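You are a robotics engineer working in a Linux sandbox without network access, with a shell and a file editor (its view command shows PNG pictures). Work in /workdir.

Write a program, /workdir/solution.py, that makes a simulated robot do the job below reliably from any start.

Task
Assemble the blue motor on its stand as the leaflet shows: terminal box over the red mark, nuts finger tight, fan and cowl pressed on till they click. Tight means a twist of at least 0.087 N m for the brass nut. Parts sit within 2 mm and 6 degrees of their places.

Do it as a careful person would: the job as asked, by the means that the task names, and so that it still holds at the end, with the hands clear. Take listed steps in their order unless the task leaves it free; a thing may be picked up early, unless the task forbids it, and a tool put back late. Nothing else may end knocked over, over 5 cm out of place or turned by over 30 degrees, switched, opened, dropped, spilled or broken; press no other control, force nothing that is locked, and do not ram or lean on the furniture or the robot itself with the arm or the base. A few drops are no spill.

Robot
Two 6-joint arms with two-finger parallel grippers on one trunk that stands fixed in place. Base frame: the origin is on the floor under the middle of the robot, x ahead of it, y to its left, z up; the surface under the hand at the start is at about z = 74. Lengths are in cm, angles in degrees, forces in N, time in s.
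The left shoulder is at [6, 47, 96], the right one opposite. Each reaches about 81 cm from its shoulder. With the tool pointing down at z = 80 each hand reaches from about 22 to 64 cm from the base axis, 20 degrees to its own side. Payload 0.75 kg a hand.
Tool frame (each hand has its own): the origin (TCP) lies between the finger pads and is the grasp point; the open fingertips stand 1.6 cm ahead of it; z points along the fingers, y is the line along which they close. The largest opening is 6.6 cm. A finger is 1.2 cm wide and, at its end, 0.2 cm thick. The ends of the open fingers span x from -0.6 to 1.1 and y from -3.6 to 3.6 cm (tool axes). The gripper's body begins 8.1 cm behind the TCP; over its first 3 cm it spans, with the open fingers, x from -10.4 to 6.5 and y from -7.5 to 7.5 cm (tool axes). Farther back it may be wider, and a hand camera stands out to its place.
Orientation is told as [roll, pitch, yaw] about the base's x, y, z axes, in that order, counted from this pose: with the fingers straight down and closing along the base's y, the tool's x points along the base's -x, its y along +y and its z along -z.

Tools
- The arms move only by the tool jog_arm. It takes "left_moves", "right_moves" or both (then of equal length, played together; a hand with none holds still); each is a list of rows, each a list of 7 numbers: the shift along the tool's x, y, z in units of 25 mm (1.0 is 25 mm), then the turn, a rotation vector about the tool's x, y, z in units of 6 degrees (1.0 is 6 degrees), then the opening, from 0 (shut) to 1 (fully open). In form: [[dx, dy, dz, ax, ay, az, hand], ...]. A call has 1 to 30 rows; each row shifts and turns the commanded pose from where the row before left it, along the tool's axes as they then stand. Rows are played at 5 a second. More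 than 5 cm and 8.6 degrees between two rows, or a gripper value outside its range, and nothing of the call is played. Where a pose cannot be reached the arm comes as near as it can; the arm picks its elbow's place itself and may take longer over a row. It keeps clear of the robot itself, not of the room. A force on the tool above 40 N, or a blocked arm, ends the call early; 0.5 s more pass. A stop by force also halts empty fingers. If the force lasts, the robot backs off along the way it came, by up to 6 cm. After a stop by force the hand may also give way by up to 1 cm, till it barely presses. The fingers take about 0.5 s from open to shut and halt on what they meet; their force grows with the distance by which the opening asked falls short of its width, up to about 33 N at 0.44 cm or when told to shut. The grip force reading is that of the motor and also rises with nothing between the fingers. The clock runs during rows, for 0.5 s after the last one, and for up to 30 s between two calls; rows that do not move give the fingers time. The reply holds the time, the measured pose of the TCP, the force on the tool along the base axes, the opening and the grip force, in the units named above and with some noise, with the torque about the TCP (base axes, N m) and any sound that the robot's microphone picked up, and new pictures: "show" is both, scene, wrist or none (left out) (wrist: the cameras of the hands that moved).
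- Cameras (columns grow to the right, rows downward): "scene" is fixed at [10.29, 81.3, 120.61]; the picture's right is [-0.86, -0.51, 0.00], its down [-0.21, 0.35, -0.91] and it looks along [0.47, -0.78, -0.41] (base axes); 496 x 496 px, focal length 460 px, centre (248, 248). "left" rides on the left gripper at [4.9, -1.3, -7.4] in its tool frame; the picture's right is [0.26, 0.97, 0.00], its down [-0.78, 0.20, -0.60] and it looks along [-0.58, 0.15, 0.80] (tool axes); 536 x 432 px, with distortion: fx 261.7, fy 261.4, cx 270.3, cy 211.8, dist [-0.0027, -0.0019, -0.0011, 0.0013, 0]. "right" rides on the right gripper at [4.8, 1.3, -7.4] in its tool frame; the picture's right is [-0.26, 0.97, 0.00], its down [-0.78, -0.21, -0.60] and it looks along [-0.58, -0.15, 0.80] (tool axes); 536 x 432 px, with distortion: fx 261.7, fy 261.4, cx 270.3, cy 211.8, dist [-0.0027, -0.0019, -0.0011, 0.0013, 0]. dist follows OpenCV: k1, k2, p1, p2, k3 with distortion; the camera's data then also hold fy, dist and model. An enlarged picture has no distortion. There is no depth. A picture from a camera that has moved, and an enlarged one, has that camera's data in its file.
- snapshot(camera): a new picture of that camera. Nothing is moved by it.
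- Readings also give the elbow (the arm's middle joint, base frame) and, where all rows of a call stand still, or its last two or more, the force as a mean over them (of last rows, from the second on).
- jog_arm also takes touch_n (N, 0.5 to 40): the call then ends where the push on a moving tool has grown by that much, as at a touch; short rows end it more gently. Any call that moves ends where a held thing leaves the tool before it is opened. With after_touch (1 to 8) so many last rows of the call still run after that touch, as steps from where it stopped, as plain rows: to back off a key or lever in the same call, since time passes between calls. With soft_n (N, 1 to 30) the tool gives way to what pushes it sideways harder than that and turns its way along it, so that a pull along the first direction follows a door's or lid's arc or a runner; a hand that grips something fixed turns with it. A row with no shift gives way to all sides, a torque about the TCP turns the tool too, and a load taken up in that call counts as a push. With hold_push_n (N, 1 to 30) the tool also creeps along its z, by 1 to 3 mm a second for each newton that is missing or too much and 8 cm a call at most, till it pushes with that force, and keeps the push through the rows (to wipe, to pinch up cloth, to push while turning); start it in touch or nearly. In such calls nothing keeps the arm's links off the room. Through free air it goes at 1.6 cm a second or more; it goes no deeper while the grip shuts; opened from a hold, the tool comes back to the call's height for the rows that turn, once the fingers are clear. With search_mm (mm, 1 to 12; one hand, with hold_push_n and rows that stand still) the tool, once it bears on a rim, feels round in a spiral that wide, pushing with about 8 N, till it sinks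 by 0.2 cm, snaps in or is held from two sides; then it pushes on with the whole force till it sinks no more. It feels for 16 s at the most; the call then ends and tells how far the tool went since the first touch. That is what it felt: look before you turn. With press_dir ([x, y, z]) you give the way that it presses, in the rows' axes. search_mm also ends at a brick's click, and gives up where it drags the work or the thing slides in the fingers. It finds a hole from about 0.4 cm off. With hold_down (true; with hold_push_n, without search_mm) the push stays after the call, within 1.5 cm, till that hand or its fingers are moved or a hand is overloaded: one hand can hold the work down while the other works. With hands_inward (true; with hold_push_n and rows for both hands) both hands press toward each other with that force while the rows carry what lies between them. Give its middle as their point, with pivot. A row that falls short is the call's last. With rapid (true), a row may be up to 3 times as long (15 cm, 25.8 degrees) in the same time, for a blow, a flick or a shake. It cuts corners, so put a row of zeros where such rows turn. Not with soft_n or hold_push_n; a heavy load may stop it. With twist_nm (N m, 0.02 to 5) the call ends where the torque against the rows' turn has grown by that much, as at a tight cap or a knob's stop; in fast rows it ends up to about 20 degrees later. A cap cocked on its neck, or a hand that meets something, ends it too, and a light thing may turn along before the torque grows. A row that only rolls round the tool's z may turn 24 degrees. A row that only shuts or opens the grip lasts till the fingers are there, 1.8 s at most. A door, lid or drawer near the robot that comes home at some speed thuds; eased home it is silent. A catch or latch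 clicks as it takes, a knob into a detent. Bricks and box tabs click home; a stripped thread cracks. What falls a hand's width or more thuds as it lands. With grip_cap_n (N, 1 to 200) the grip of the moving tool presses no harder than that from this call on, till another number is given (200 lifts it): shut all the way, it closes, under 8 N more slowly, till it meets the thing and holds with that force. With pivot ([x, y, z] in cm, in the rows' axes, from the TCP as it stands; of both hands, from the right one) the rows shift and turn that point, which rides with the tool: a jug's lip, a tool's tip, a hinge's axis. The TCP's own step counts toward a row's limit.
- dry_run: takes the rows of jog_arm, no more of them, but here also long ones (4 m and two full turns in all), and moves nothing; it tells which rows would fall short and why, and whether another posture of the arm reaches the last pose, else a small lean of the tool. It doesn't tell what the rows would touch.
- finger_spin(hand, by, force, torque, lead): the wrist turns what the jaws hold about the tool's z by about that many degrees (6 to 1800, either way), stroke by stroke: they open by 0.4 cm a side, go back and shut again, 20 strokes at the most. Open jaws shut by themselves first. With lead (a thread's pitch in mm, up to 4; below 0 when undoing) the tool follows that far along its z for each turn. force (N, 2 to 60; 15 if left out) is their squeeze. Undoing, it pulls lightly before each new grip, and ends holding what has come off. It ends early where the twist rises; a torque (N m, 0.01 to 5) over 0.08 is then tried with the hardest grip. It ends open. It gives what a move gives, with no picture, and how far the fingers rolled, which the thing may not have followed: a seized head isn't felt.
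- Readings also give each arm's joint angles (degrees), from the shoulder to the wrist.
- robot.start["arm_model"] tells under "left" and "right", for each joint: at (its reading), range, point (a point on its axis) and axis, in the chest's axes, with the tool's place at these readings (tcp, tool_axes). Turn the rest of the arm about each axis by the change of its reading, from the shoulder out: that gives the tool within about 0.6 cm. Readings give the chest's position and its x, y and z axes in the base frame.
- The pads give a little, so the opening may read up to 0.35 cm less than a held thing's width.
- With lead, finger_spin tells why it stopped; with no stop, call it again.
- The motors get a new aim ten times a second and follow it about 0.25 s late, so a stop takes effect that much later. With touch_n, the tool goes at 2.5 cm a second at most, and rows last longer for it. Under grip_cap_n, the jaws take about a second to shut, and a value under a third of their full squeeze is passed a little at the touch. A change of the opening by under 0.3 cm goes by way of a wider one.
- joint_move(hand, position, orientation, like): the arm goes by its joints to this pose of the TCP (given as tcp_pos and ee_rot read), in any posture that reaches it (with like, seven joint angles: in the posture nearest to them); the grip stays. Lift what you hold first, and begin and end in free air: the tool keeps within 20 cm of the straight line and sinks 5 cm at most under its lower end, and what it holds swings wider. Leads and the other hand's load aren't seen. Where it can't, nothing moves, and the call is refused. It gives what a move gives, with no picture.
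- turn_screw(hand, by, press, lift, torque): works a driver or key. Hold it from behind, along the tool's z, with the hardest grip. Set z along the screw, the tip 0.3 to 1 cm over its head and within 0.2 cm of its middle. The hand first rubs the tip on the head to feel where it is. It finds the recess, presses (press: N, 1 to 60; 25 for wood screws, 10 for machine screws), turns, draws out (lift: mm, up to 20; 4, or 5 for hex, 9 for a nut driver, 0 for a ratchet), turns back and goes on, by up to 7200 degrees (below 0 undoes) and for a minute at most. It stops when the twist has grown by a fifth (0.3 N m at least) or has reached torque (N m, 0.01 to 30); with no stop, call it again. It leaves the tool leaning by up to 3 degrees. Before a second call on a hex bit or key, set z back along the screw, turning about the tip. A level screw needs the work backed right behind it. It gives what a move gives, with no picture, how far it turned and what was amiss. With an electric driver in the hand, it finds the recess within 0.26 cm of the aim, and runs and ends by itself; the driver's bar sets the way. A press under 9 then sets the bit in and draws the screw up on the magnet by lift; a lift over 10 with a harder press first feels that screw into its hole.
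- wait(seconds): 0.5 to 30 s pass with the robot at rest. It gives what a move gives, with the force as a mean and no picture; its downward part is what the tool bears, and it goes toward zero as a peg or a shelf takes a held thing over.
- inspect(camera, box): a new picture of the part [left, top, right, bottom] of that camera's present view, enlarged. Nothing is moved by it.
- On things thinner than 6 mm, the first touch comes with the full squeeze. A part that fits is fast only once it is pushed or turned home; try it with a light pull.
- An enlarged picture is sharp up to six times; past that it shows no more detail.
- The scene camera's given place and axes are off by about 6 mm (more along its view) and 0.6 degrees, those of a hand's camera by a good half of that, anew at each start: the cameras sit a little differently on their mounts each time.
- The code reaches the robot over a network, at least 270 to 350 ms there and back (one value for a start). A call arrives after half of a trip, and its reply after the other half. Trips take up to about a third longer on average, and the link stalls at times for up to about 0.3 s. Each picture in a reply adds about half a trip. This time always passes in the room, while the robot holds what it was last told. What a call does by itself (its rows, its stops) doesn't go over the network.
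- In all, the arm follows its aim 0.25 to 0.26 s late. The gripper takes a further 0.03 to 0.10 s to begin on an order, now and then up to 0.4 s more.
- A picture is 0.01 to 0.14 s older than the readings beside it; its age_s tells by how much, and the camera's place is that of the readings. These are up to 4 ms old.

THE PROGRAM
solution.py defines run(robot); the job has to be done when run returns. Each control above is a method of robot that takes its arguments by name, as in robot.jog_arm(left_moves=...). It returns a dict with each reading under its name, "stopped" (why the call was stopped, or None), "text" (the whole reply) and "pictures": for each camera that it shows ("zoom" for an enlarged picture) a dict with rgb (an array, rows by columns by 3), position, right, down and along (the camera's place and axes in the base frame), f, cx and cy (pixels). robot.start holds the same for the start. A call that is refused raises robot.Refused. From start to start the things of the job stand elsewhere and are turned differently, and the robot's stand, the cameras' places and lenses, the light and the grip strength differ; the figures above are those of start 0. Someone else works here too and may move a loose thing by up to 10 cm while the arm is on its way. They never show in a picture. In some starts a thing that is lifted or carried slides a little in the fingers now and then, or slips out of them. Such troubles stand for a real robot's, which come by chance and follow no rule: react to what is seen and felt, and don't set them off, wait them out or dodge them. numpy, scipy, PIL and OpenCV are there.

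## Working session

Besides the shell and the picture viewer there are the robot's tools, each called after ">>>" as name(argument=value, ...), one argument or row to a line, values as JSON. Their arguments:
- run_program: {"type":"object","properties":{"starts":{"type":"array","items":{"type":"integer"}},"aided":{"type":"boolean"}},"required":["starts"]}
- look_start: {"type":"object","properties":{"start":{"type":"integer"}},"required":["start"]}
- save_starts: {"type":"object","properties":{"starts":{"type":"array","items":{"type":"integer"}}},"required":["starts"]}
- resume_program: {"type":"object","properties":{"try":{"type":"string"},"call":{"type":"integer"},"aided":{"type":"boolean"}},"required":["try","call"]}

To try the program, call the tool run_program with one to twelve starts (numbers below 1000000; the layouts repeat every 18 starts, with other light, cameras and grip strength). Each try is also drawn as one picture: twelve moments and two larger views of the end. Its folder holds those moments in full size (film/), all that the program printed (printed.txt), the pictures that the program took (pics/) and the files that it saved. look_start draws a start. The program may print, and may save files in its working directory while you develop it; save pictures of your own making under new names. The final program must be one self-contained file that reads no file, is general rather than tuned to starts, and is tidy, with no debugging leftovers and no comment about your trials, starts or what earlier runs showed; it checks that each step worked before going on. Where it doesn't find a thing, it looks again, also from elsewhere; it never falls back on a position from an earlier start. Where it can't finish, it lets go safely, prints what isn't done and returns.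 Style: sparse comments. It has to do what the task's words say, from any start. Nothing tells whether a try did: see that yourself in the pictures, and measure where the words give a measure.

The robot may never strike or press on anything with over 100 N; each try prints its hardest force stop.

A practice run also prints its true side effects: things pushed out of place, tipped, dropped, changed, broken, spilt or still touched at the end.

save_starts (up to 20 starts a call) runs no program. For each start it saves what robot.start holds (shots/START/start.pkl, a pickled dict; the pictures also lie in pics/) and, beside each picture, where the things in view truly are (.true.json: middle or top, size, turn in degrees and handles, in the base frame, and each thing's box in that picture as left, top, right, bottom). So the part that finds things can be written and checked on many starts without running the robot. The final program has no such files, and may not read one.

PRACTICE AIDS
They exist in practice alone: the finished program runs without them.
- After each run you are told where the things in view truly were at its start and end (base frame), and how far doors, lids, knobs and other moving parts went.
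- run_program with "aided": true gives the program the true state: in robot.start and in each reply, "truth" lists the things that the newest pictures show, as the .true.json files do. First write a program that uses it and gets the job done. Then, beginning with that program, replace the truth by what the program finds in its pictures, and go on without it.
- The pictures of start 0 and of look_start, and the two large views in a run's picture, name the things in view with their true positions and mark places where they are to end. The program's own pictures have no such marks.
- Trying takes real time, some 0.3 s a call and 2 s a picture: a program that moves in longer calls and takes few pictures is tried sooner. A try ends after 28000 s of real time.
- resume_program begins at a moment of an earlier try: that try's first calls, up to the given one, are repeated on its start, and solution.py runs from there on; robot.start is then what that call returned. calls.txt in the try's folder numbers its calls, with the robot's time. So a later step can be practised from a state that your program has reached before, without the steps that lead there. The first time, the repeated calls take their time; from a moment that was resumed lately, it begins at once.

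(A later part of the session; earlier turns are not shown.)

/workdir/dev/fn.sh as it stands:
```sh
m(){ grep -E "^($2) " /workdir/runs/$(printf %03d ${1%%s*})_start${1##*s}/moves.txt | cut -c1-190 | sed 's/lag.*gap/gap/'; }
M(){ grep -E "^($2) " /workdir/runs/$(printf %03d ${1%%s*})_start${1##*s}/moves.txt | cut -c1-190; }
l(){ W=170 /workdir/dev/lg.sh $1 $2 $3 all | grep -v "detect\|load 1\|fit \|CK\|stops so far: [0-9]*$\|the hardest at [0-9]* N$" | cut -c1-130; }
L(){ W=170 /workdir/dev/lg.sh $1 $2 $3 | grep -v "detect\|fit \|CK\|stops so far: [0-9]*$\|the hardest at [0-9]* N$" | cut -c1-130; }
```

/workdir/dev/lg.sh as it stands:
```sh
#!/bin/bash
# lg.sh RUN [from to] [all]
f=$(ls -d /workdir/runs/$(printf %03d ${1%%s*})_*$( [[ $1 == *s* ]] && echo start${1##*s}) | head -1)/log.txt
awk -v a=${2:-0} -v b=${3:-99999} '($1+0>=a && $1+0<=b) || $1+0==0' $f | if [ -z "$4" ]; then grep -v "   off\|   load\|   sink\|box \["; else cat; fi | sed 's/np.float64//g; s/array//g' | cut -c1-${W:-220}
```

```bash
cd /workdir; cat src/f_move.py src/d_arm.py
```

```text
# ---------------------------------------------------------------- getting about

OVERHEAD = BENCH + 16.5


def distance_to_cylinders(points, cylinders):
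    x, y, radius, z0, z1 = cylinders.T
    out = np.hypot(points[:, 0:1] - x, points[:, 1:2] - y) - radius
    over = np.maximum(points[:, 2:3] - z1, z0 - points[:, 2:3])
    return np.where((out > 0) & (over > 0), np.hypot(out, over), np.maximum(out, over))


def lowest(T, load):
    points = [FINGER_POINTS[:8] + [0, 3.3, 0], FINGER_POINTS[:8] - [0, 3.5, 0], BODY_CORNERS]
    if load:
        points.append(carry(load.local, load.kind.cloud))
    return carry(T, np.concatenate(points))[:, 2].min()


def climb(hand, T, level, load):
    """Poses from T straight up, till all of the hand and its load is above the level."""
    poses, lift, weight = [T], 0, weight_of(load)
    stretch = max(min(hand.stretch(T) + 0.3, 60.3), longest_stretch(weight) + 0.6 - weight / 2)
    while lowest(poses[-1], load) < level:
        lift += min(1 + lift / 2, 3 - 2 * weight, level + 0.2 - lowest(poses[-1], load))
        poses.append(hand.leaned_to_reach(shifted(T, UP * lift), stretch, poses[-1]))
    return poses


def route(hand, start, goal, load):
    """The way up, and the way across and down again; a short way is taken at the height of its ends."""
    way = gap_to(start, goal)
    level = max(lowest(start, load), lowest(goal, load)) - 0.3 if norm(way[:2]) < 2.5 and norm(way[3:]) < 8 else OVERHEAD
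    for extra in (0, 2, 4, 6):
        up, down = climb(hand, start, level + extra, load), climb(hand, goal, level + extra, load)
        a, b = hand.inverse(hand.spared(up, load)[-1]), hand.inverse(down[-1])
        steps = int(np.abs((b - a) / [3, 4, 5, 7, 7, 7]).max() * (1 + 1.5 * weight_of(load))) + 2
        across = [hand.forward(q) for q in np.linspace(a, b, steps)[1:-1]]
        if all(lowest(T, load) > level - 0.7 for T in across):
            break
    return up[1:], across + down[::-1]


class Mover(World):
    """Moves the hands between places without meeting anything."""

    def travel(self, hand, goal, gap=None):
        """Goes up, across and down to the goal. The fingers take a new gap only once they are up and clear."""
        for _ in range(2):
            up, onward = route(hand, hand.tool(), goal, hand.load)
            stale = hand.drift > 20 and not weight_of(hand.load) and lowest(onward[0], hand.load) > OVERHEAD - 1
            why = None
            if up and (gap or stale):
                why, up = hand.follow(up), []
            if stale and not why:
                hand.resync()
            if gap and not why:
                hand.opening = min(1.0, gap / WIDEST)
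            why = why or hand.follow(up + onward)
            self.forget_play(hand)
            if not why and norm(gap_to(hand.tool(), goal)[:3]) < 2:
                return
        raise Trouble(f'the {hand.name} arm does not get there')

    def park(self, hand):
        spot = frame(hand.shoulder + [27, 6 * hand.side, 5], attitude(13 * hand.side, 0))
        if norm(hand.tool()[:3, 3] - spot[:3, 3]) > 3:
            self.travel(hand, spot)

    def use(self, hand):
        for other in self.hands.values():
            if other is not hand:
                self.park(other)
        return hand

    def nearest_hand(self, point):
        return min(self.hands.values(), key=lambda hand: norm(hand.shoulder[:2] - point[:2]))

    def face(self, hand, point, distance=24.0, lean=0.0, turn=0.0, roll=0.0):
        """Goes to where the hand's camera looks at a point from above everything else."""
        eye, yaw = hand.eye(), heading(point - hand.shoulder)
        for more in range(0, 60, 4):
            R = rot_z(yaw) @ rot_y(-more) @ attitude(turn, lean) @ rot([roll, 0, 0])
            T = frame(point - R @ carry(eye, [0, -0.25 * distance, 0.97 * distance]), R)
            T = shifted(T, [max(0, 24 - T[0, 3]), 0, max(0, OVERHEAD + 0.3 - lowest(T, hand.load))])
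            if hand.reaches(T):
                return self.travel(self.use(hand), T, None if hand.load else WIDEST)
        raise Trouble(f'the {hand.name} arm cannot look there')


# ---------------------------------------------------------------- the arms

POINT_DOWN = np.diag([-1.0, 1.0, -1.0])
ELBOW = np.array([5.955, 0, 30.0])
FOREARM, WRIST, WIDEST, SHUT = 30.0, 19.975, 6.6, 0.03
TIP, END = np.array([0.3, 0, 1.4]), np.array([0.25, 0, 1.58])
DRAG = 2.5  # the upward force that the joints' friction shows while the tool sinks freely
STRENGTH = 120.0  # the moment, in kg cm, that a shoulder raises with ease
JOINT_LOW = np.array([-120, -80, 10, -110, 12, -166])
JOINT_HIGH = np.array([120, 66.5, 165, 110, 122, 166])


class Trouble(Exception):
    """A step did not work out. The graver it is, the less often the step is tried again."""

    def __init__(self, what, gravity=1):
        super().__init__(what)
        self.gravity = gravity


def attitude(yaw, lean):
    """Fingers down, their tips swung forward by lean about the line along which they close."""
    return rot_z(yaw) @ rot_y(-lean) @ POINT_DOWN


def weight_of(load):
    return load.kind.weight if load else 0.0


def longest_stretch(weight):
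    """How far the wrist may be from the shoulder; a straighter arm would stop on its own friction."""
    return 59.3 - 1.2 * weight


class Hand:
    """Kinematics, readings and motion of one arm. Poses are true ones unless they are called read or aim."""

    def __init__(self, robot, name, errors):
        self.robot, self.name, self.errors = robot, name, errors
        self.side = 1 if name == 'right' else -1
        self.shoulder = np.array([6, -47 * self.side, 96.0])
        self.take(robot.start)
        self.mount = inv(self.forward(self.q)) @ View(robot.start['pictures'][name]).read
        self.aim, self.drift = self.forward(self.q), math.inf
        self.opening, self.way = 1.0, np.zeros(6)
        self.load = self.grip = self.taken = None
        self.clicks = 0

    def forward(self, q):
        upper = rot_z(self.side * q[0]) @ rot_y(q[1])
        fore = upper @ rot_y(q[2])
        R = fore @ rot_z(self.side * q[3]) @ rot_y(q[4]) @ rot_z(self.side * q[5])
        return frame(self.shoulder + upper @ ELBOW + fore[:, 2] * FOREARM + R[:, 2] * WRIST, R)

    def wrist(self, T):
        return T[..., :3, 3] - WRIST * T[..., :3, 2] - self.shoulder

    def stretch(self, T):
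        return np.linalg.norm(self.wrist(T), axis=-1)

    def inverse(self, T):
        """The joint angles for a pose, or for a stack of poses."""
        w, full = self.wrist(T), self.stretch(T)
        a, crook = norm(ELBOW), math.atan2(ELBOW[0], ELBOW[2])
        d = np.clip(full, 1, a + FOREARM - 0.01)
        bend = np.arccos((d * d - a * a - FOREARM ** 2) / (2 * a * FOREARM)) + crook
        lift = np.arccos(w[..., 2] / full) - np.arccos((d * d + a * a - FOREARM ** 2) / (2 * a * d)) - crook
        yaw = np.arctan2(w[..., 1], w[..., 0])
        cy, sy, cp, sp = (f(angle)[..., None] for angle in (yaw, lift + bend) for f in (np.cos, np.sin))
        out, y, up = cy * T[..., 0, :] + sy * T[..., 1, :], cy * T[..., 1, :] - sy * T[..., 0, :], T[..., 2, :]
        x, z = cp * out - sp * up, sp * out + cp * up
        return np.degrees(np.stack([self.side * yaw, lift, bend, self.side * np.arctan2(y[..., 2], x[..., 2]),
                                    np.arccos(np.clip(z[..., 2], -1, 1)), self.side * np.arctan2(z[..., 1], -z[..., 0])], -1))

    def reaches(self, T, stretch=59.6):
        q = self.inverse(T)
        return (self.stretch(T) < stretch) & (T[..., 0, 3] > 21) & ((q > JOINT_LOW) & (q < JOINT_HIGH)).all(-1)

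    def leaned_to_reach(self, T, stretch=59.9, before=None):
        """T, with the tool leaned about its tip as far as reaching it needs, and not rolled past the last joint's end."""
        axis, roll = unit(np.cross(T[:3, 3] - self.shoulder, UP)), self.inverse(T if before is None else before)[5]
        for lean in sorted(range(-70, 70), key=abs):
            leaned = nudged(T, np.r_[0, 0, 0, axis * lean])
            rolled = roll + wrap(self.inverse(leaned)[5] - roll)
            leaned = leaned @ frame(R=rot_z(self.side * (np.clip(rolled, -165.9, 165.9) - rolled)))
            if self.reaches(leaned, stretch):
                return leaned
        raise Trouble(f'the {self.name} arm does not reach there')

    def jacobian(self, q):
        T = self.forward(q)
        return np.array([gap_to(T, self.forward(q + d)) for d in np.eye(6) * 0.01]).T * 100

    def joints_at(self, read, q):
        """Sharpens the coarsely told joint angles with the finely told pose."""
        weights = np.array([150, 150, 150, 30, 30, 30])[:, None]
        J = self.jacobian(q) * weights
        return q + np.linalg.solve(J.T @ J + np.eye(6) * 100, J.T @ (gap_to(self.forward(q), read) * weights[:, 0]))

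    def take(self, reply):
        key = self.name + '_'
        R = Rotation.from_euler('xyz', reply[key + 'ee_rot'], degrees=True).as_matrix() @ POINT_DOWN
        self.q = self.joints_at(frame(reply[key + 'tcp_pos'], R), np.delete(reply[key + 'joint angles'], 2))
        self.gap = reply[key + 'finger_gap']
        self.force = np.array(reply.get(key + 'mean force', reply[key + 'force']))
        self.torque = np.array(reply[key + 'wrist_torque'])

    def play_of(self, q, errors=None):
        """True less read joint angles: fixed offsets, sag under the arm's weight, and what was last seen on top."""
        e = self.errors if errors is None else errors
        upper, fore, tool = np.sin(np.radians([q[1] + 11, q[1] + q[2], q[1] + q[2] + q[4]]))
        return e[:6] + e[15:21] + [0, e[12] * (upper + 0.7 * fore - 1.3), e[13] * (fore - 1), 0, e[14] * tool, 0]

    def tool(self, q=None, errors=None):
        q = self.q if q is None else q
        return self.forward(q + self.play_of(q, errors))

    def eye(self, errors=None):
        """The camera in the tool's frame."""
        return nudged(self.mount, (self.errors if errors is None else errors)[6:12])

    def joints_for(self, T):
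        q = self.inverse(T)
        return q - self.play_of(q)

    def send(self, aims, **options):
        """Plays the aims as rows and tells why the arm stopped early, if it did."""
        rows, ends, at = [], [], self.aim
        for aim in aims:
            move, start = gap_to(at, aim), at
            n = max(1, math.ceil(norm(move[:3]) / 4.5), math.ceil(norm(move[3:]) / (25.4 if options.get('rapid') else 8.4)))
            for i in range(1, n + 1):
                end = nudged(start, move * i / n)
                step = inv(at) @ end
                rows.append([*map(float, step[:3, 3] / 2.5), *map(float, rotvec(step) / 6), float(self.opening)])
                ends.append(end)
                at = end
        for first in range(0, len(rows), 30):
            batch = rows[first:first + 30]
            reply = self.robot.jog_arm(**{self.name + '_moves': batch}, **options)
            self.take(reply)
            self.clicks += len(re.findall('heard:.*snap', reply['text'])) - len(re.findall('heard:.*pop', reply['text']))
            self.drift += 1
            self.aim = ends[first + len(batch) - 1]
            why = reply['stopped'] or next((key for key in reply if 'out of reach' in key), None)
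            if why:
                self.aim, self.drift = self.forward(self.q + self.lead(self.q, 0)), math.inf
            if self.load and (self.gap < SHUT or 'left the tool' in str(why)):
                self.take(self.robot.wait(seconds=1))
                raise Trouble(f'the {self.load.kind.name} has slipped')
            if why:
                return why
        return None

    def resync(self):
        """Makes the commanded pose a known one again; only for free air."""
        angles = Rotation.from_matrix(self.aim[:3, :3] @ POINT_DOWN).as_euler('xyz', degrees=True)
        try:
            self.take(self.robot.joint_move(hand=self.name, position=self.aim[:3, 3].tolist(),
                                            orientation=angles.tolist(), like=np.insert(self.q, 2, 0).tolist()))
            self.drift = 0
        except self.robot.Refused:
            pass

    def lead(self, q, way):
        """How far the aims have to run ahead of joints that turn this way, against sag and friction."""
        weight = weight_of(self.load)
        sag = np.array([0, 0.75 + 0.01 * q[1] + 1.6 * weight, 0.45 + weight ** 2, 0, 0.15 + 0.3 * weight ** 2, 0])
        return way * np.array([0.09, 0.5 + 0.01 * q[1] + 0.4 * weight, 0.45 + 0.3 * weight ** 2, 0.15, 0.2, 0.2]) - sag

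    def moment(self, T, weight, centre=0 * UP):
        """What the shoulder bears at T, in kg cm, with a weight at that point of the tool."""
        wrist, tool, load = (np.linalg.norm((T @ frame(point))[..., :2, 3] - self.shoulder[:2], axis=-1)
                             for point in (-WRIST * UP, 0 * UP, centre))
        elbow = norm(ELBOW) * np.sin(np.radians(self.inverse(T)[..., 1] + 11))
        return 0.8 * elbow + 1.01 * wrist + 0.36 * tool + weight * load

    def lifts(self, T, load, reserve=0.0):
        return self.moment(T, load.kind.weight, carry(load.local, UP * load.kind.height / 2)) < STRENGTH - reserve

    def stalled(self, T, load):
        return weight_of(load) > 0.5 and not self.lifts(T, load)

    def spared(self, poses, load):
        """The poses, moved outward wherever the shoulder is too loaded to rise, so that the elbow lifts alone."""
        result = poses[:1]
        for T in poses[1:]:
            lift = self.inverse(result[-1])[1]
            if self.inverse(T)[1] < lift and self.stalled(result[-1], load):
                elbow, wrist = rot_y(lift) @ ELBOW, self.wrist(T)
                reach = elbow[0] + math.sqrt(max(FOREARM ** 2 - (wrist[2] - elbow[2]) ** 2, 0))
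                T = shifted(T, unit(wrist * [1, 1, 0]) * (reach - norm(wrist[:2])))
            result.append(T)
        return result

    def follow(self, poses, **options):
        aims, last = [], self.q
        for wanted, T in zip(poses, self.spared([self.tool(), *poses], self.load)[1:]):
            q = self.joints_for(T)
            self.way = np.where(np.abs(q - last) > 0.05, np.sign(q - last), self.way)
            self.way[1] *= T is wanted
            aims.append(self.forward(q + self.lead(q, self.way)))
            last = q
        return self.send(aims + aims[-1:], **options)

    def line_to(self, T, step=0.5, **options):
        start = self.tool()
        way = gap_to(start, T)
        n = int(max(norm(way[:3]) / step, norm(way[3:]) / 3)) + 1
        return self.follow([nudged(start, way * i / n) for i in range(1, n + 1)], **options)

    def allowance(self, move):
        """The shift of the aim that takes up most of the joints' slack and moves the tool by this much."""
        J, weight, middle = self.jacobian(self.q), weight_of(self.load), self.lead(self.q, 0)
        into, lag = np.linalg.inv(J), self.inverse(self.aim) - self.q - middle
        lag -= 0.8 * (weight < 0.5) * into[:, 3:] @ np.linalg.solve(into[3:, 3:], lag[3:])
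        band = self.lead(self.q, np.array([1, 0.8, 0.55, 0.5, 0.4, 1])) - middle
        low, high, total = np.minimum(-band - lag, 0), np.maximum(band - lag, 0), np.zeros(3)
        # A tilt for which the shoulder has to rise would let the tool drop till the friction there gives.
        shift = move[:3] + 0.8 * J[:3, 1] * np.clip(into[1, 3:5] @ move[3:5], low[1], 0)
        stalled = self.stalled(self.tool(), self.load)
        low[1] *= not stalled
        for _ in range(60):
            asked = into[:, :3] @ total
            slack = np.clip(0.6 * J[:3] @ np.clip(asked, low, high), -0.9, 0.9)
            total += 0.2 * (shift + slack + stalled * J[:3, 1] * np.clip(asked[1], -2, 0) - total)
        return total

    def slide(self, shift, step=0.2, turn=np.zeros(3), about=TIP, **options):
        """Shifts the tool, sideways first. Small turns are carried out in lumps, so most slides have none."""
        parts = np.linspace(0, 1, max(2, math.ceil(norm(shift) / step)) + 1)[1:]
        start, back = self.aim @ frame(about), frame(-about)
        moves = [np.r_[shift, turn] * np.minimum(np.array([2, 2, 1, 2, 2, 2]) * u, 1) for u in (*parts, 1)]
        return self.send([nudged(start, np.r_[self.allowance(move), move[3:]]) @ back for move in moves], **options)

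    def lower(self, point, goal, within, askew):
        """Brings a point of the tool down to where it is at the goal, in ever shorter legs, steering on the readings."""
        free = self.force[2]
        for _ in range(9):
            off = gap_to(self.tool() @ frame(point), goal @ frame(point))
            log('   off', rot_z(-heading(goal[:3, 3] - self.shoulder)) @ off[:3], off[3:], self.force[2])
            if self.force[2] > max(free + 7, 7 - 3 * weight_of(self.load)) or off[2] > 0.2:
                break
            if off[2] > -0.12 and norm(off[:2]) < within:
                break
            far, hinge = off[2] < -0.45, self.jacobian(self.q)[3:, 1]
            if self.stalled(self.tool(), self.load):
                off[3:] -= hinge * min(off[3:] @ hinge, 0.5)  # a tilt that needs the shoulder to rise is put up with
            shift = np.r_[0.85 * off[:2], min(off[2] * (0.6 if far else 0.9), 0)]
            if self.slide(shift, turn=off[3:] * (far and norm(off[3:]) > askew), about=point):
                break
        return carry(goal, point) - carry(self.tool(), point)

    def home_in(self, point, goal, within, askew=math.inf):
        """Lowers the tool to the goal, and does it over again from a little higher if it ends beside it."""
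        for _ in range(2):
            off = self.lower(point, goal, within, askew)
            if norm(off[:2]) < within:
                return off
            if self.stalled(self.tool(), self.load):
                self.slide(UP * (off[2] + 0.6))
            else:
                self.line_to(shifted(self.tool(), UP * 1.0))
        return self.lower(point, goal, within, askew)

    def sink(self, point, goal, push, steer=False):
        """Lets a point of the tool down to the goal's height, or till it presses with that force or a click is heard."""
        clicks, push = self.clicks, push + DRAG - 5 * weight_of(self.load)
        for _ in range(25):
            off, missing = goal - carry(self.tool(), point), push - self.force[2]
            log('   sink', off, self.force)
            if off[2] > -0.08 or missing < 0 or self.clicks > clicks:
                break
            leg = np.clip(min(-off[2], missing / 8), 0.2, 0.3 if steer else 1.0)
            if self.slide(np.r_[0.6 * steer * off[:2], -leg], 0.3):
                break

    def stir(self, radius):
        """Circles from the wrist out to the radius and back, so that a part that rests on a rim slips in."""
        turns, wrist, most = np.linspace(0, 1, 25)[1:], self.aim @ frame(-WRIST * UP), math.degrees(radius / WRIST) + 0.15
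        self.send([wrist @ frame(R=rot(rot_z(1440 * u)[:, 0] * most * math.sin(math.pi * u) ** 0.5)) @ frame(WRIST * UP)
                   for u in (*turns, 1)])

    def rise(self, height):
        self.line_to(self.leaned_to_reach(shifted(self.tool(), UP * height), 60.2))

    def set_gap(self, gap):
        self.opening = float(np.clip(gap / WIDEST, 0, 1))
        self.send([self.aim])

    def shut(self, force=200):
        self.opening = 0.0
        self.send([self.aim], grip_cap_n=force)
```

```bash
cd /workdir; sed -n 1,215p src/h_plan.py
```

```text
# ---------------------------------------------------------------- choosing a grasp

ALL_ROUND = range(0, 360, 15)
LEANS = (0, 4, 8, 12, 16, 20, 25, 30, 35, 40, 45)


class Grip:
    """A place to pinch a part: its middle, its width, how low the fingertips may go, and how far they open round it."""

    def __init__(self, point, width, floor, depth=0.25, yaws=ALL_ROUND, leans=LEANS, tilt=(0, 0, 0), ahead=0.0,
                 slack=0.9, loose=0.6, cost=0.0, force=200):
        self.point, self.cost, self.force = np.array(point, float), cost, force
        self.width, self.gap, self.loose = width, width + slack, width + loose
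        grasps = []
        for lean, yaw in ((lean, yaw) for lean in leans for yaw in yaws):
            R = rot(tilt) @ attitude(yaw, lean)
            pad = np.array([0.3 + (0.3 * (depth < 0.5) + ahead) * math.sin(math.radians(lean)), 0, 1.58 - depth])
            T = frame(self.point - R @ pad, R)
            short = floor - carry(T, FINGER_POINTS[:6])[:, 2].min()
            grasps.append(shifted(T, UP * (short if ahead else max(0, short))))
        self.grasps = np.array(grasps)


def stator_grip(side, outer, floor, roll, leans, cost=0.0):
    """One finger goes into the bore, the other outside; the hand rolls outward so that the stator cannot tip."""
    floor -= 0.0087 * roll * (outer - 2.1)
    return Grip(rot_z(side) @ [outer / 2 + 0.95, 0, floor + 0.25], outer - 1.95, floor, 0.25, (side + 90, side - 90), leans,
                rot_z(side) @ [0, roll, 0], ahead=0.9, slack=1.2, loose=0.9, cost=cost)


GRIPS = {SPACER: [Grip((0, 0, 0.25), 2.5, 0.05, 0.15, loose=1.5)],
         BEARING: [Grip((0, 0, 0.62), 2.6, 0.37, 0.22, loose=1.4)],
         ROTOR: [Grip((0, 0, 11.2), 1.0, 10.3, 0.9, slack=1.6),
                 Grip((0, 0, 9.25), 1.4, 8.65, 0.5, leans=range(30, 70, 5), slack=2, cost=0.5),
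                 Grip((0, 0, 7.3), 4.0, 6.0, 0.6, leans=range(50, 70, 5), slack=1.4, cost=3),
                 Grip((0, 0, 6.55), 4.0, 0, 0.35, range(0, 360, 8), range(70, 140, 10), slack=1.1, cost=2)],
         STATOR: [stator_grip(0, 6.1, 4.2, 8, (18, 24, 30)), stator_grip(0, 6.1, 4.2, 8, (36, 42), 9)],
         SHIELD: [Grip((0, 0, 1.5), 3.6, 1.0, 0.45)],
         WASHER: [Grip((0, 0, 0.1), 1.36, -0.45, force=7),
                  Grip((0, 0, 0.1), 1.36, 0, 0.1, leans=LEANS[:8], ahead=0.6, cost=2, force=7),
                  Grip((0, 0, 0.1), 1.36, 0, 0.1, leans=LEANS[8:], ahead=0.6, cost=6, force=7)],
         NUT: [Grip((0, 0, 0.7), 1.2, 0.25, 0.4, range(30, 360, 60)),
               Grip((0, 0, 0.6), 1.39, 0.1, 0.25, range(0, 360, 60), range(40, 65, 5), cost=3)],
         FAN: [Grip((0, 0, 1.7), 1.8, 1.3, 0.35)],
         COWL: [Grip((0, 0, 3.65), 3.0, 3.25, 0.35)],
         CAPACITOR: [Grip((0, 0, 4.7), 2.5, 4.1, 0.5), Grip((0, 0, 4.3), 2.5, 3.5, 0.5, leans=range(45, 70, 5), cost=1)]}
SLIDING_GRIPS = [*GRIPS[STATOR], stator_grip(0, 6.1, 4.2, 8, (36, 42), 0.5), stator_grip(0, 6.1, 3.7, 3, (0,)),
                 stator_grip(90, 4.6, 2.8, 2, (0,), 0.7),
                 *[stator_grip(side, 4.1, 4.1, 5, (0, 24, 42), 1.5) for side in (165, 195, 255, 285)]]


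def upright_cylinders(kind, T):
    """Cylinders that cover a part at T."""
    rows = []
    for x, y, radius, z0, z1 in kind.bulk:
        if abs(T[2, 2]) > 0.95:
            a, b = carry(T, [(x, y, z0), (x, y, z1)])
            rows.append((*(a + b)[:2] / 2, radius, min(a[2], b[2]), max(a[2], b[2])))
        else:
            for c in carry(T, [(x, y, z) for z in np.linspace(z0, z1, int((z1 - z0) / radius) + 3)[1:-1]]):
                rows.append((*c[:2], radius, c[2] - radius, c[2] + radius))
    return np.array(rows)


def finger_points(gap):
    one = FINGER_POINTS + [0, gap / 2, 0]
    return np.r_[one, one * [1, -1, 1]]


def distance_to_body(T, points):
    """How near the gripper's body at T, or at each of a stack of poses, comes to the points."""
    local = ((points - T[..., None, :3, 3]) @ T[..., :3, :3])[..., None, :]
    out = np.maximum(np.maximum(BODY[:, 0] - local, local - BODY[:, 1]), 0)
    return np.linalg.norm(out, axis=-1).min((-1, -2), initial=9)


class Room:
    """What stands near a spot. With some give, the hand may come a little nearer to it than is planned for."""

    def __init__(self, world, spot, without, give=0.0):
        self.give = give
        things = [t for t in [world.stand] + world.things if t is not without and t.anchor not in world.hands]
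        solids = np.concatenate([upright_cylinders(t.kind, world.pose(t)) for t in things] +
                                [np.array(world.trays + [(0, 0, 500, 0, BENCH)]) - [0, 0, 0, 0, 0.3]])
        cloud = np.concatenate([carry(world.pose(t), t.kind.cloud) for t in things])
        self.solids = solids[np.hypot(*(solids[:, :2] - spot[:2]).T) - solids[:, 2] < 15]
        self.cloud = cloud[(np.hypot(*(cloud[:, :2] - spot[:2]).T) < 22) & (cloud[:, 2] > BENCH + 2)]

    def round(self, points):
        return distance_to_cylinders(points, self.solids).min()

    def tightness(self, T, gap):
        """A cost for the hand's being close to things at T; infinite if it meets one."""
        body = min(distance_to_body(T, self.cloud), carry(T, BODY_CORNERS)[:, 2].min() - TRAY_TOP)
        if body < 0.4 - self.give or (fingers := self.round(carry(T, finger_points(gap)))) < 0.05 - self.give:
            return math.inf
        return 4 * max(0, 0.6 - fingers) + 20 * max(0, 0.1 - fingers) + max(0, 1.5 - body)


def strain(hand, T, rise, weight, give=0.0):
    """A cost for the arm's posture as it comes straight down to T; infinite if it cannot."""
    top, longest, q = shifted(T, UP * rise), longest_stretch(weight), np.abs(hand.inverse(T))
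    cost = (np.degrees(np.arccos(np.minimum(-T[..., 2, 2], 1))) / 12 + (q[..., 3] + q[..., 5]) / 70 +
            np.maximum(30 - q[..., 4], 0) / 10 + np.maximum(q[..., 5] - 135, 0) / 8 +
            np.maximum(hand.stretch(top) + 1.8 - longest, 0) / 4)
    longest += 3.5 * give
    return np.where((T[..., 2, 2] < -0.45) & hand.reaches(top, longest) & hand.reaches(T, longest), cost, math.inf)


class Seat:
    """Where a part is to go. It first meets its guides `entry` higher and is let go `drop` higher."""

    def __init__(self, kind, z, entry, drop=0.0, at=(0, 0), anchor='stand', turn=0, lie=np.eye(4)):
        self.kind, self.point, self.entry, self.drop, self.anchor = kind, np.array([*at, z], float), entry, drop, anchor
        self.turns = range(turn, turn + 360, 360 if lie[2, 2] < 1 else kind.period if kind in (STATOR, SHIELD) else 15)
        self.lie = lie

    def let_go(self, grasp):
        """The drop, or more where the fingertips would land on the rim of the bearing's pocket."""
        return max(self.drop, RIM - self.point[2] - carry(grasp, FINGER_POINTS[:6])[:, 2].min())


Plan = namedtuple('Plan', 'cost hand grip grasp seat', defaults=[math.inf] + [None] * 4)


class Planner(Finder):
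    """Chooses hands, grasps and places on the bench at which a part changes hands."""

    def seat_pose(self, seat, turn=None, height=0.0):
        turn = seat.turns[0] if turn is None else turn
        return self.anchor(seat.anchor) @ frame(seat.point + UP * height, rot_z(turn)) @ seat.lie

    def best_turn(self, hand, seat, grasp, gap, room):
        """The cost of setting a part into its seat when it is held like this, and its turn there."""
        poses = np.array([self.seat_pose(seat, turn, seat.let_go(grasp) + 0.3) for turn in seat.turns]) @ grasp
        costs = strain(hand, poses, seat.entry - seat.drop + 1.5, seat.kind.weight, room.give)
        if seat.kind is NUT and seat.anchor == 'stand':
            costs += np.clip(3 * (np.roll(hand.stretch(poses), 4) - 58.6), 0, 5)  # it is turned on from there
        best = (math.inf, None)
        for i in np.argsort(costs):
            if costs[i] < best[0]:
                sight = carry(poses[i], np.linspace(TIP, hand.eye()[:3, 3], 12)[2:])
                cost = costs[i] + room.tightness(poses[i], gap) + (8 if seat.kind is CAPACITOR else 2) * (room.round(sight) < 0.3)
                best = (cost, seat.turns[i]) if cost < best[0] else best
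        return best

    def grasps(self, kind, pose):
        """The ways to reach a part that lies at pose, the easiest first."""
        found = []
        for hand, grip in ((hand, grip) for hand in self.hands.values() for grip in GRIPS[kind]):
            tools = pose @ grip.grasps
            costs = grip.cost + strain(hand, tools, 2.5, kind.weight)
            costs += (np.maximum(hand.moment(tools, kind.weight) - STRENGTH, 0) / 2) ** 2
            costs += 2 * np.maximum(sum((tools[:, :3, :3] * R).sum((1, 2)) > 2.8 for R in self.tried) - 1, 0)
            found += [Plan(cost, hand, grip, grasp) for grasp, cost in zip(grip.grasps, costs) if cost < math.inf]
        return sorted(found, key=lambda plan: plan.cost)

    def direct(self, thing, pose, seat, limit=math.inf, grasps=None):
        """The best way to take a thing from pose to a seat in one go."""
        here = Room(self, pose[:3, 3], thing, 0.2 * (pose[2, 3] > LEDGES[0] - 0.3))
        there = Room(self, self.seat_pose(seat)[:3, 3], thing)
        best, known = Plan(), {}
        for cost, hand, grip, grasp, _ in self.grasps(thing.kind, pose) if grasps is None else grasps:
            limit = min(limit, best.cost)
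            if cost >= limit:
                break
            key = (hand, grip, *(seat.lie @ grasp)[2].round(2), round(heading(seat.lie @ grasp[:, 1])) % seat.turns.step)
            if key not in known:
                known[key] = self.best_turn(hand, seat, grasp, grip.loose - 0.2, there)[0]
            cost += known[key]
            if cost < limit:
                cost += here.tightness(pose @ grasp, grip.gap)
                if cost < limit:
                    best = Plan(cost, hand, grip, grasp, seat)
        return best

    def stops(self, thing, avoid=(), lying=False):
        """Roomy places on the bench, first those that both arms reach; for each, its seats and their costs."""
        (low, high), kind, stand = self.bench, thing.kind, self.pose(self.stand)[:3, 3]
        grid = np.array([(x, y, BENCH + 0.5) for x in np.arange(low[0] + min(kind.radius, 4) + 1.5, high[0], 1.5)
                         for y in np.arange(stand[1] - 38, min(high[1], 24), 1.5)])
        solids = np.r_[self.solids([self.stand] + [t for t in self.things if t is not thing]),
                       np.reshape([*self.trays, *avoid], (-1, 5))]
        room = distance_to_cylinders(grid, solids).min(1) - kind.bulk[:2, 2].max()
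        far = np.max([np.hypot(*(grid[:, :2] - hand.shoulder[:2]).T) for hand in self.hands.values()], axis=0)
        spots = []
        for i in np.argsort(np.maximum(far - 56, 0) / 4 + np.maximum(5 - room, 0) / 2 + np.maximum(30 - grid[:, 0], 0) / 10):
            if room[i] > 1 and all(norm(grid[i] - spot) > 2.5 for spot in spots):
                spots.append(grid[i])
                seats = [Seat(kind, min(kind.levels), 0.3, 0, grid[i, :2], 'bench', turn)
                         for turn in range(0, kind.period if kind in (STATOR, SHIELD) else 1, 15)]
                if lying:
                    R = rot_z(-heading(self.pose(thing)[:, 2])) @ self.pose(thing)[:3, :3]
                    lie = frame([-kind.height / 2, 0, 0], rot_y(90 - angle_between(R[:, 2], UP)) @ R)
                    seats = [Seat(kind, BENCH + kind.lying, 0.3, 0, grid[i, :2], 'bench', turn, lie) for turn in range(90, 271, 30)]
                clear = [distance_to_cylinders(carry(self.seat_pose(seat), kind.cloud), solids).min() for seat in seats]
                yield [(seat, max(0, 2 - gap)) for seat, gap in zip(seats, clear) if gap > 0.7]

    def plan(self, thing, seat):
        """The next leg of a thing's way to its seat: there, or to a place where it can be gripped anew."""
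        pose, kind = self.pose(thing), thing.kind
        grasps = self.grasps(kind, pose)
        best = self.direct(thing, pose, seat, grasps=grasps)
        lying = kind is ROTOR and pose[2, 2] < 0.5
        relay = 5 if lying else kind.relay
        for n, stops in enumerate(self.stops(thing, lying=lying)):
            if best.cost < relay + 1 or (n > 7 and best.hand):
                break
            for stop, extra in stops:
                first = self.direct(thing, pose, stop, best.cost - relay - extra, grasps)
                if first.hand:
                    cost = relay + extra + first.cost
                    cost += self.direct(thing, self.seat_pose(stop), seat, best.cost - cost).cost
```

```bash
cd /workdir; . dev/fn.sh; M 62s252 "117[2-9]|118[0-3]" | cut -c1-150; grep "^1200" runs/062_start252/moves.txt runs/062_start252/calls.txt | cut -c1-300; grep "plan nut\|stroke\|bring" runs/062_start252/log.txt | sed -n '1,200p' | tail -24 | head -16; for d in runs/05[3457]_start{0,18,36,54,72,90,108,126,144,162,180,198,216,234}; do [ -d $d ] && echo $d && grep "plan nut\|stroke" $d/log.txt | tail -2; done
```

```text
1172 l rows 26 tcp [62.87  4.65 89.7 ] lag [-0.03 -0.45 -0.68 -0.33 -0.08  0.29] q [ 35.  58.  36.   9.  48. -14.] gap 1.12 F [-9.  6. -0.] M [-0.04 -
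1174 l rows 3 tcp [63.11  4.8  89.22] lag [ 0.02 -0.62 -0.68 -0.28 -0.18  0.17] q [ 35.  58.  35.   9.  48. -15.] gap 1.12 F [-12.   8.  -1.] M [ 0.03
1176 l rows 4 tcp [63.18  4.76 89.06] lag [ 0.09 -0.63  0.02 -0.25 -0.53  0.13] q [ 35.  58.  36.   9.  47. -15.] gap 1.12 F [ 2. -1.  3.] M [ 0.16  0
1177 l rows 3 tcp [63.11  4.8  88.53] lag [ 0.12 -0.81  0.06 -0.25 -0.66  0.09] q [ 35.  59.  36.   9.  47. -15.] gap 1.12 F [-4.  2.  2.] M [0.13 0.0
1179 l rows 3 tcp [63.19  4.79 88.38] lag [ 0.21 -0.74  0.12 -0.35 -0.51  0.2 ] q [ 35.  59.  37.   9.  46. -15.] gap 1.12 F [ 3. -2.  3.] M [ 0.19  0
1180 l rows 3 tcp [63.15  4.72 88.05] lag [ 0.12 -0.72  0.03 -0.16 -0.28 -0.07] q [ 35.  59.  37.   9.  45. -15.] gap 1.12 F [ 8. -5.  9.] M [ 0.06  0
1181 l rows 5 tcp [62.11  4.93 88.99] lag [-0.54  2.37 -4.39 -0.49  3.81  2.22] q [ 29.  68.  18.  31.  65. -56.] gap 1.12 F [ 4. -6.  3.] M [-0.12 -0
1182 l rows 3 tcp [61.95  4.95 89.14] lag [-0.   -1.43 -0.45  0.   -0.15 -0.  ] q [ 29.  68.  17.  31.  66. -56.] gap 1.15 F [ 2. -5.  2.] M [-0.23 -0
1183 l rows 3 tcp [61.92  4.95 89.17] lag [-0.03 -1.39 -0.65 -0.01 -0.13  0.29] q [ 29.  69.  16.  31.  67. -56.] gap 1.15 F [ 3. -6.  2.] M [-0.27 -0
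runs/062_start252/calls.txt:1200 2228.3 s joint_move
482 bring 5.77 270
521 bring 2.09 165
580 bring 3.74 180
622 plan nut 8.39 left 30.00 [3.68 3.68 7.4 ]
634 bring 3.68 195
658 stroke left 27 60
823 plan nut 10.04 left 35.00 [-3.68 -3.68  7.4 ]
834 bring 4.47 270
859 stroke left 33 60
1022 plan nut 4.42 left 16.00 [ 3.68 -3.68  7.4 ]
1033 bring 1.89 195
1055 stroke left 18 108
1159 plan nut 15.26 left 40.00 [-3.68  3.68  7.4 ]
1171 bring 9.30 225
1198 stroke left 45 52
1202 stroke left 45 52
runs/053_start90
runs/053_start108
runs/054_start126
runs/054_start144
runs/055_start162
runs/055_start180
runs/055_start198
1074 plan nut 15.29 left 40.00 [-3.68  3.68  7.38]
1127 stroke left 45 48
runs/057_start216
runs/057_start234
1297 plan nut 15.25 left 40.00 [-3.68  3.68  7.38]
1356 stroke left 45 48
```

```bash
cd /workdir; . dev/fn.sh; l 55s198 1085 1130 | grep -v "off\|load" | cut -c1-100; M 55s198 "109[5-9]|11[0-2][0-9]" | cut -c1-130 | sed -n '1~3p' ; l 57s234 1305 1360 | grep -v "off\|load" | cut -c1-100;  M 57s234 "13[1-5][0-9]" | cut -c1-130 | sed -n '1~3p'; python - <<'E'
import pickle
s=pickle.load(open('/workdir/shots/0/start.pkl','rb')); m=s['arm_model']['left']
print([j['range'] for j in m['joints']] if 'joints' in m else m.keys())
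E
```

```text
1086 taken [-0.    0.01 -0.13  0.21 -0.42 -0.36] [ 6.7 -0.2 -5.2]
1086 bring 9.32 300
1102    sink [ 0.04 -0.02 -0.53] [ 6.72 -5.21 -1.74]
1103    sink [-0.02 -0.04 -0.3 ] [ 8.8 -7.5 -0.3]
1104    sink [-0.02 -0.03 -0.3 ] [ 4.3 -2.5  1.6]
1105    sink [-0.08  0.   -0.28] [ 6.3 -5.5  6.1]
1106    sink [-0.1   0.04 -0.25] [ 5.3 -3.9  5.8]
1107    sink [-0.1   0.05 -0.26] [ 9.4 -7.5  5.1]
1108    sink [-0.11  0.04 -0.25] [ 6.5 -6.1  7. ]
1109    sink [-0.11  0.04 -0.26] [ 7.4 -6.5  5.8]
1110    sink [-0.11  0.05 -0.26] [ 8.9 -7.5  5.9]
1111    sink [-0.11  0.05 -0.26] [-0.3  0.   4.7]
1112    sink [-0.12  0.05 -0.25] [ 6.3 -3.4  8.6]
1114    pull -0.00 [-15.3   8.9   1.4]
1115    pull -0.00 [-15.3   7.9   0.5]
1116    pull 0.01 [-12.6   6.2  -1.6]
1117    pull 0.01 [ 6.1 -4.5 -0.9]
1118    pull 0.02 [ 0.  -1.6 -2.3]
1119    pull 0.08 [-1.7 -0.4 -3.6]
1120    pull 0.16 [-13.5   6.3  -5.8]
1121    pull 0.15 [-4.8  0.9 -5.4]
1122    pull 0.25 [-15.5   7.6  -7.5]
1123    pull 0.25 [-5.7  1.9 -7.6]
1124    pull 0.31 [-11.7   5.3  -8.7]
1127 stroke left 45 48
1095 l rows 3 tcp [63.17  4.46 88.58] lag [-0.17 -0.68  0.06 -0.01 -0.37  0.25] q [38. 59. 35. -6. 47.  9.] gap 1.13 F [ 4. -2.  3
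1098 l rows 3 tcp [62.92  4.33 88.63] lag [-0.2  -2.47 -0.43  0.34 -0.01 -0.12] q [38. 57. 40. -6. 43.  9.] gap 1.13 F [ 16. -12. 
1101 l rows 3 tcp [63.    4.62 88.17] lag [-0.18 -2.03 -0.45  0.18 -0.33 -0.2 ] q [38. 57. 41. -5. 42.  9.] gap 1.13 F [ 15. -11. 
1104 l rows 3 tcp [63.06  4.63 87.98] lag [-0.09 -1.38 -0.16 -0.03 -0.46  0.17] q [37. 56. 43. -5. 40.  9.] gap 1.13 F [ 4. -2.  2
1107 l rows 3 tcp [63.11  4.58 87.94] lag [-0.01 -0.93 -0.1   0.14  0.08  0.08] q [37. 56. 44. -6. 38.  9.] gap 1.13 F [ 9. -8.  5
1110 l rows 3 tcp [63.1   4.59 87.93] lag [ 0.05 -0.65  0.08  0.27  0.18 -0.03] q [38. 55. 46. -6. 36. 10.] gap 1.13 F [ 9. -8.  6
1113 l rows 5 tcp [63.19  4.71 87.93] lag [-0.12  0.58 -2.06  0.1   0.72  0.36] q [ 30.  62.  34.  30.  50. -46.] gap 1.13 F [-14.
1116 l rows 3 tcp [63.19  4.71 87.94] lag [-0.13 -0.48 -1.21 -0.04  0.25  0.52] q [ 30.  62.  32.  30.  51. -45.] gap 1.13 F [-13.
1119 l rows 3 tcp [63.07  4.73 88.01] lag [-0.23 -0.57 -2.03  0.05  0.61  0.75] q [ 30.  63.  31.  29.  52. -44.] gap 1.13 F [-2. 
1122 l rows 3 tcp [63.01  4.83 88.18] lag [-0.26 -1.15 -1.53  0.5  -0.07  0.55] q [ 30.  63.  29.  28.  54. -43.] gap 1.13 F [-16.
1125 l rows 1 tcp [63.05  4.79 88.1 ] lag [-0.31 -1.22 -1.72  0.41  0.35  0.46] q [ 30.  63.  29.  28.  54. -43.] gap 1.13 F [10. 
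1128 l rows 3 tcp [63.    4.96 92.2 ] lag [-0.02 -0.45 -0.82 -0.32 -0.31  0.34] q [ 30.  61.  27.  27.  58. -42.] gap 1.83 F [-14.
1308 gap 1.14 for 1.20
1310 taken [-0.08  0.02 -0.13  0.05 -0.83 -0.47] [ 7.9 -1.2 -5.1]
1310 bring 9.37 300
1326    sink [-0.01 -0.02 -0.51] [ 14.5 -12.3  -0.6]
1327    sink [-0.04 -0.02 -0.28] [ 14.7 -10.8  -0.7]
1328    sink [-0.06 -0.   -0.28] [10.3 -7.8  1.8]
1329    sink [-0.08  0.   -0.27] [ 7.5 -6.1  4. ]
1330    sink [-0.1   0.02 -0.26] [ 6.7 -5.9  5.4]
1331    sink [-0.1   0.02 -0.27] [ 8.7 -6.   5.4]
1332    sink [-0.11  0.02 -0.27] [ 8.7 -6.1  6.3]
1333    sink [-0.11  0.01 -0.28] [12.3 -8.9  4. ]
1334    sink [-0.11  0.01 -0.27] [ 9.8 -8.   5.4]
1335    sink [-0.11  0.01 -0.27] [ 7.2 -5.2  4.8]
1336    sink [-0.13  0.02 -0.26] [ 9.  -6.3  6.7]
1337    sink [-0.12  0.02 -0.26] [ 9.7 -7.2  7.3]
1338    sink [-0.13  0.02 -0.27] [11.8 -6.9  6.7]
1339    sink [-0.12  0.02 -0.27] [ 9.7 -6.5  7.3]
1340    sink [-0.14  0.02 -0.26] [ 8.4 -5.3  8.9]
1342    pull 0.00 [-11.9   7.6   5. ]
1343    pull 0.01 [-14.8   9.2   2.8]
1344    pull 0.02 [-15.4   8.4   0.7]
1345    pull 0.02 [ 4.2 -2.1  2.3]
1346    pull 0.04 [-13.8   7.3  -2.9]
1347    pull 0.04 [-13.1   7.   -4.2]
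1348    pull 0.05 [-13.    5.9  -5.2]
1349    pull 0.04 [-15.1   8.5  -3.6]
1350    pull 0.03 [ 5.  -3.1 -2.2]
1351    pull 0.04 [ 7.4 -4.5 -3.9]
1352    pull 0.26 [-11.5   6.7  -7.7]
1353    pull 0.30 [-13.    6.3  -8.7]
1356 stroke left 45 48
1360 NUT 0.92 0.95 [-0.01 -0.01  0.63] 26.88
1312 l rows 32 tcp [63.19  4.5  90.03] lag [ 0.06 -0.92  0.82  0.04 -0.51  0.11] q [38. 58. 34. -6. 49.  9.] gap 1.14 F [ 1. -1.  
1318 l rows 3 tcp [63.15  4.49 88.43] lag [-0.13 -0.49 -0.52  0.12 -0.17  0.  ] q [38. 59. 35. -6. 47.  9.] gap 1.14 F [-4.  3.  1
1321 l rows 3 tcp [63.21  4.6  87.92] lag [ 0.08 -1.23 -0.09  0.02  0.18  0.05] q [38. 59. 36. -6. 47.  9.] gap 1.14 F [11. -8.  5
1324 l rows 4 tcp [63.1   4.61 88.25] lag [ 0.13 -2.63  0.09 -0.06 -0.48  0.17] q [38. 58. 37. -6. 46.  9.] gap 1.14 F [ 16. -13. 
1327 l rows 3 tcp [63.14  4.58 87.92] lag [ 0.14 -2.19  0.03 -0.05 -0.41  0.12] q [38. 58. 38. -6. 45. 10.] gap 1.14 F [ 15. -11. 
1330 l rows 3 tcp [63.19  4.56 87.9 ] lag [ 0.17 -1.91  0.91 -0.03 -1.04  0.14] q [38. 58. 39. -6. 44. 10.] gap 1.14 F [ 7. -6.  5
1333 l rows 3 tcp [63.17  4.57 87.91] lag [ 0.23 -1.33  0.34  0.1  -0.2   0.09] q [38. 57. 41. -7. 42. 10.] gap 1.14 F [12. -9.  4
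1336 l rows 3 tcp [63.17  4.58 87.89] lag [ 0.31 -0.97  0.74 -0.01 -0.4   0.36] q [38. 57. 42. -7. 40. 10.] gap 1.14 F [ 9. -6.  7
1339 l rows 3 tcp [63.16  4.58 87.89] lag [ 0.38 -0.92  1.11 -0.03 -0.42  0.38] q [38. 56. 43. -7. 39. 11.] gap 1.14 F [10. -6.  7
1342 l rows 3 tcp [63.32  4.68 87.88] lag [-0.12 -0.19 -0.97  0.18  0.2  -0.31] q [ 31.  63.  30.  27.  53. -42.] gap 1.14 F [-12.
1345 l rows 3 tcp [63.31  4.69 87.89] lag [-0.1  -1.31  0.15  0.15 -0.56 -0.11] q [ 31.  64.  27.  26.  55. -41.] gap 1.14 F [ 4. 
1348 l rows 3 tcp [63.28  4.7  87.92] lag [-0.18 -1.77 -0.04  0.27 -0.45 -0.07] q [ 31.  65.  25.  26.  56. -40.] gap 1.14 F [-13.
1351 l rows 3 tcp [63.27  4.72 87.92] lag [-0.2  -2.44  0.07  0.27 -0.48  0.18] q [ 31.  67.  22.  25.  58. -40.] gap 1.14 F [ 7. 
1354 l rows 1 tcp [63.26  4.8  87.99] lag [-0.24 -2.97  1.26  0.82 -1.35 -0.45] q [ 31.  67.  21.  24.  59. -39.] gap 1.14 F [ 8. 
1357 l rows 3 tcp [63.33  4.8  92.35] lag [-0.14 -2.36 -0.39  0.28 -0.17 -0.17] q [ 31.  61.  26.  25.  57. -39.] gap 1.82 F [16. 
dict_keys(['at', 'range', 'point', 'axis', 'slides', 'tcp', 'tool_axes'])
```

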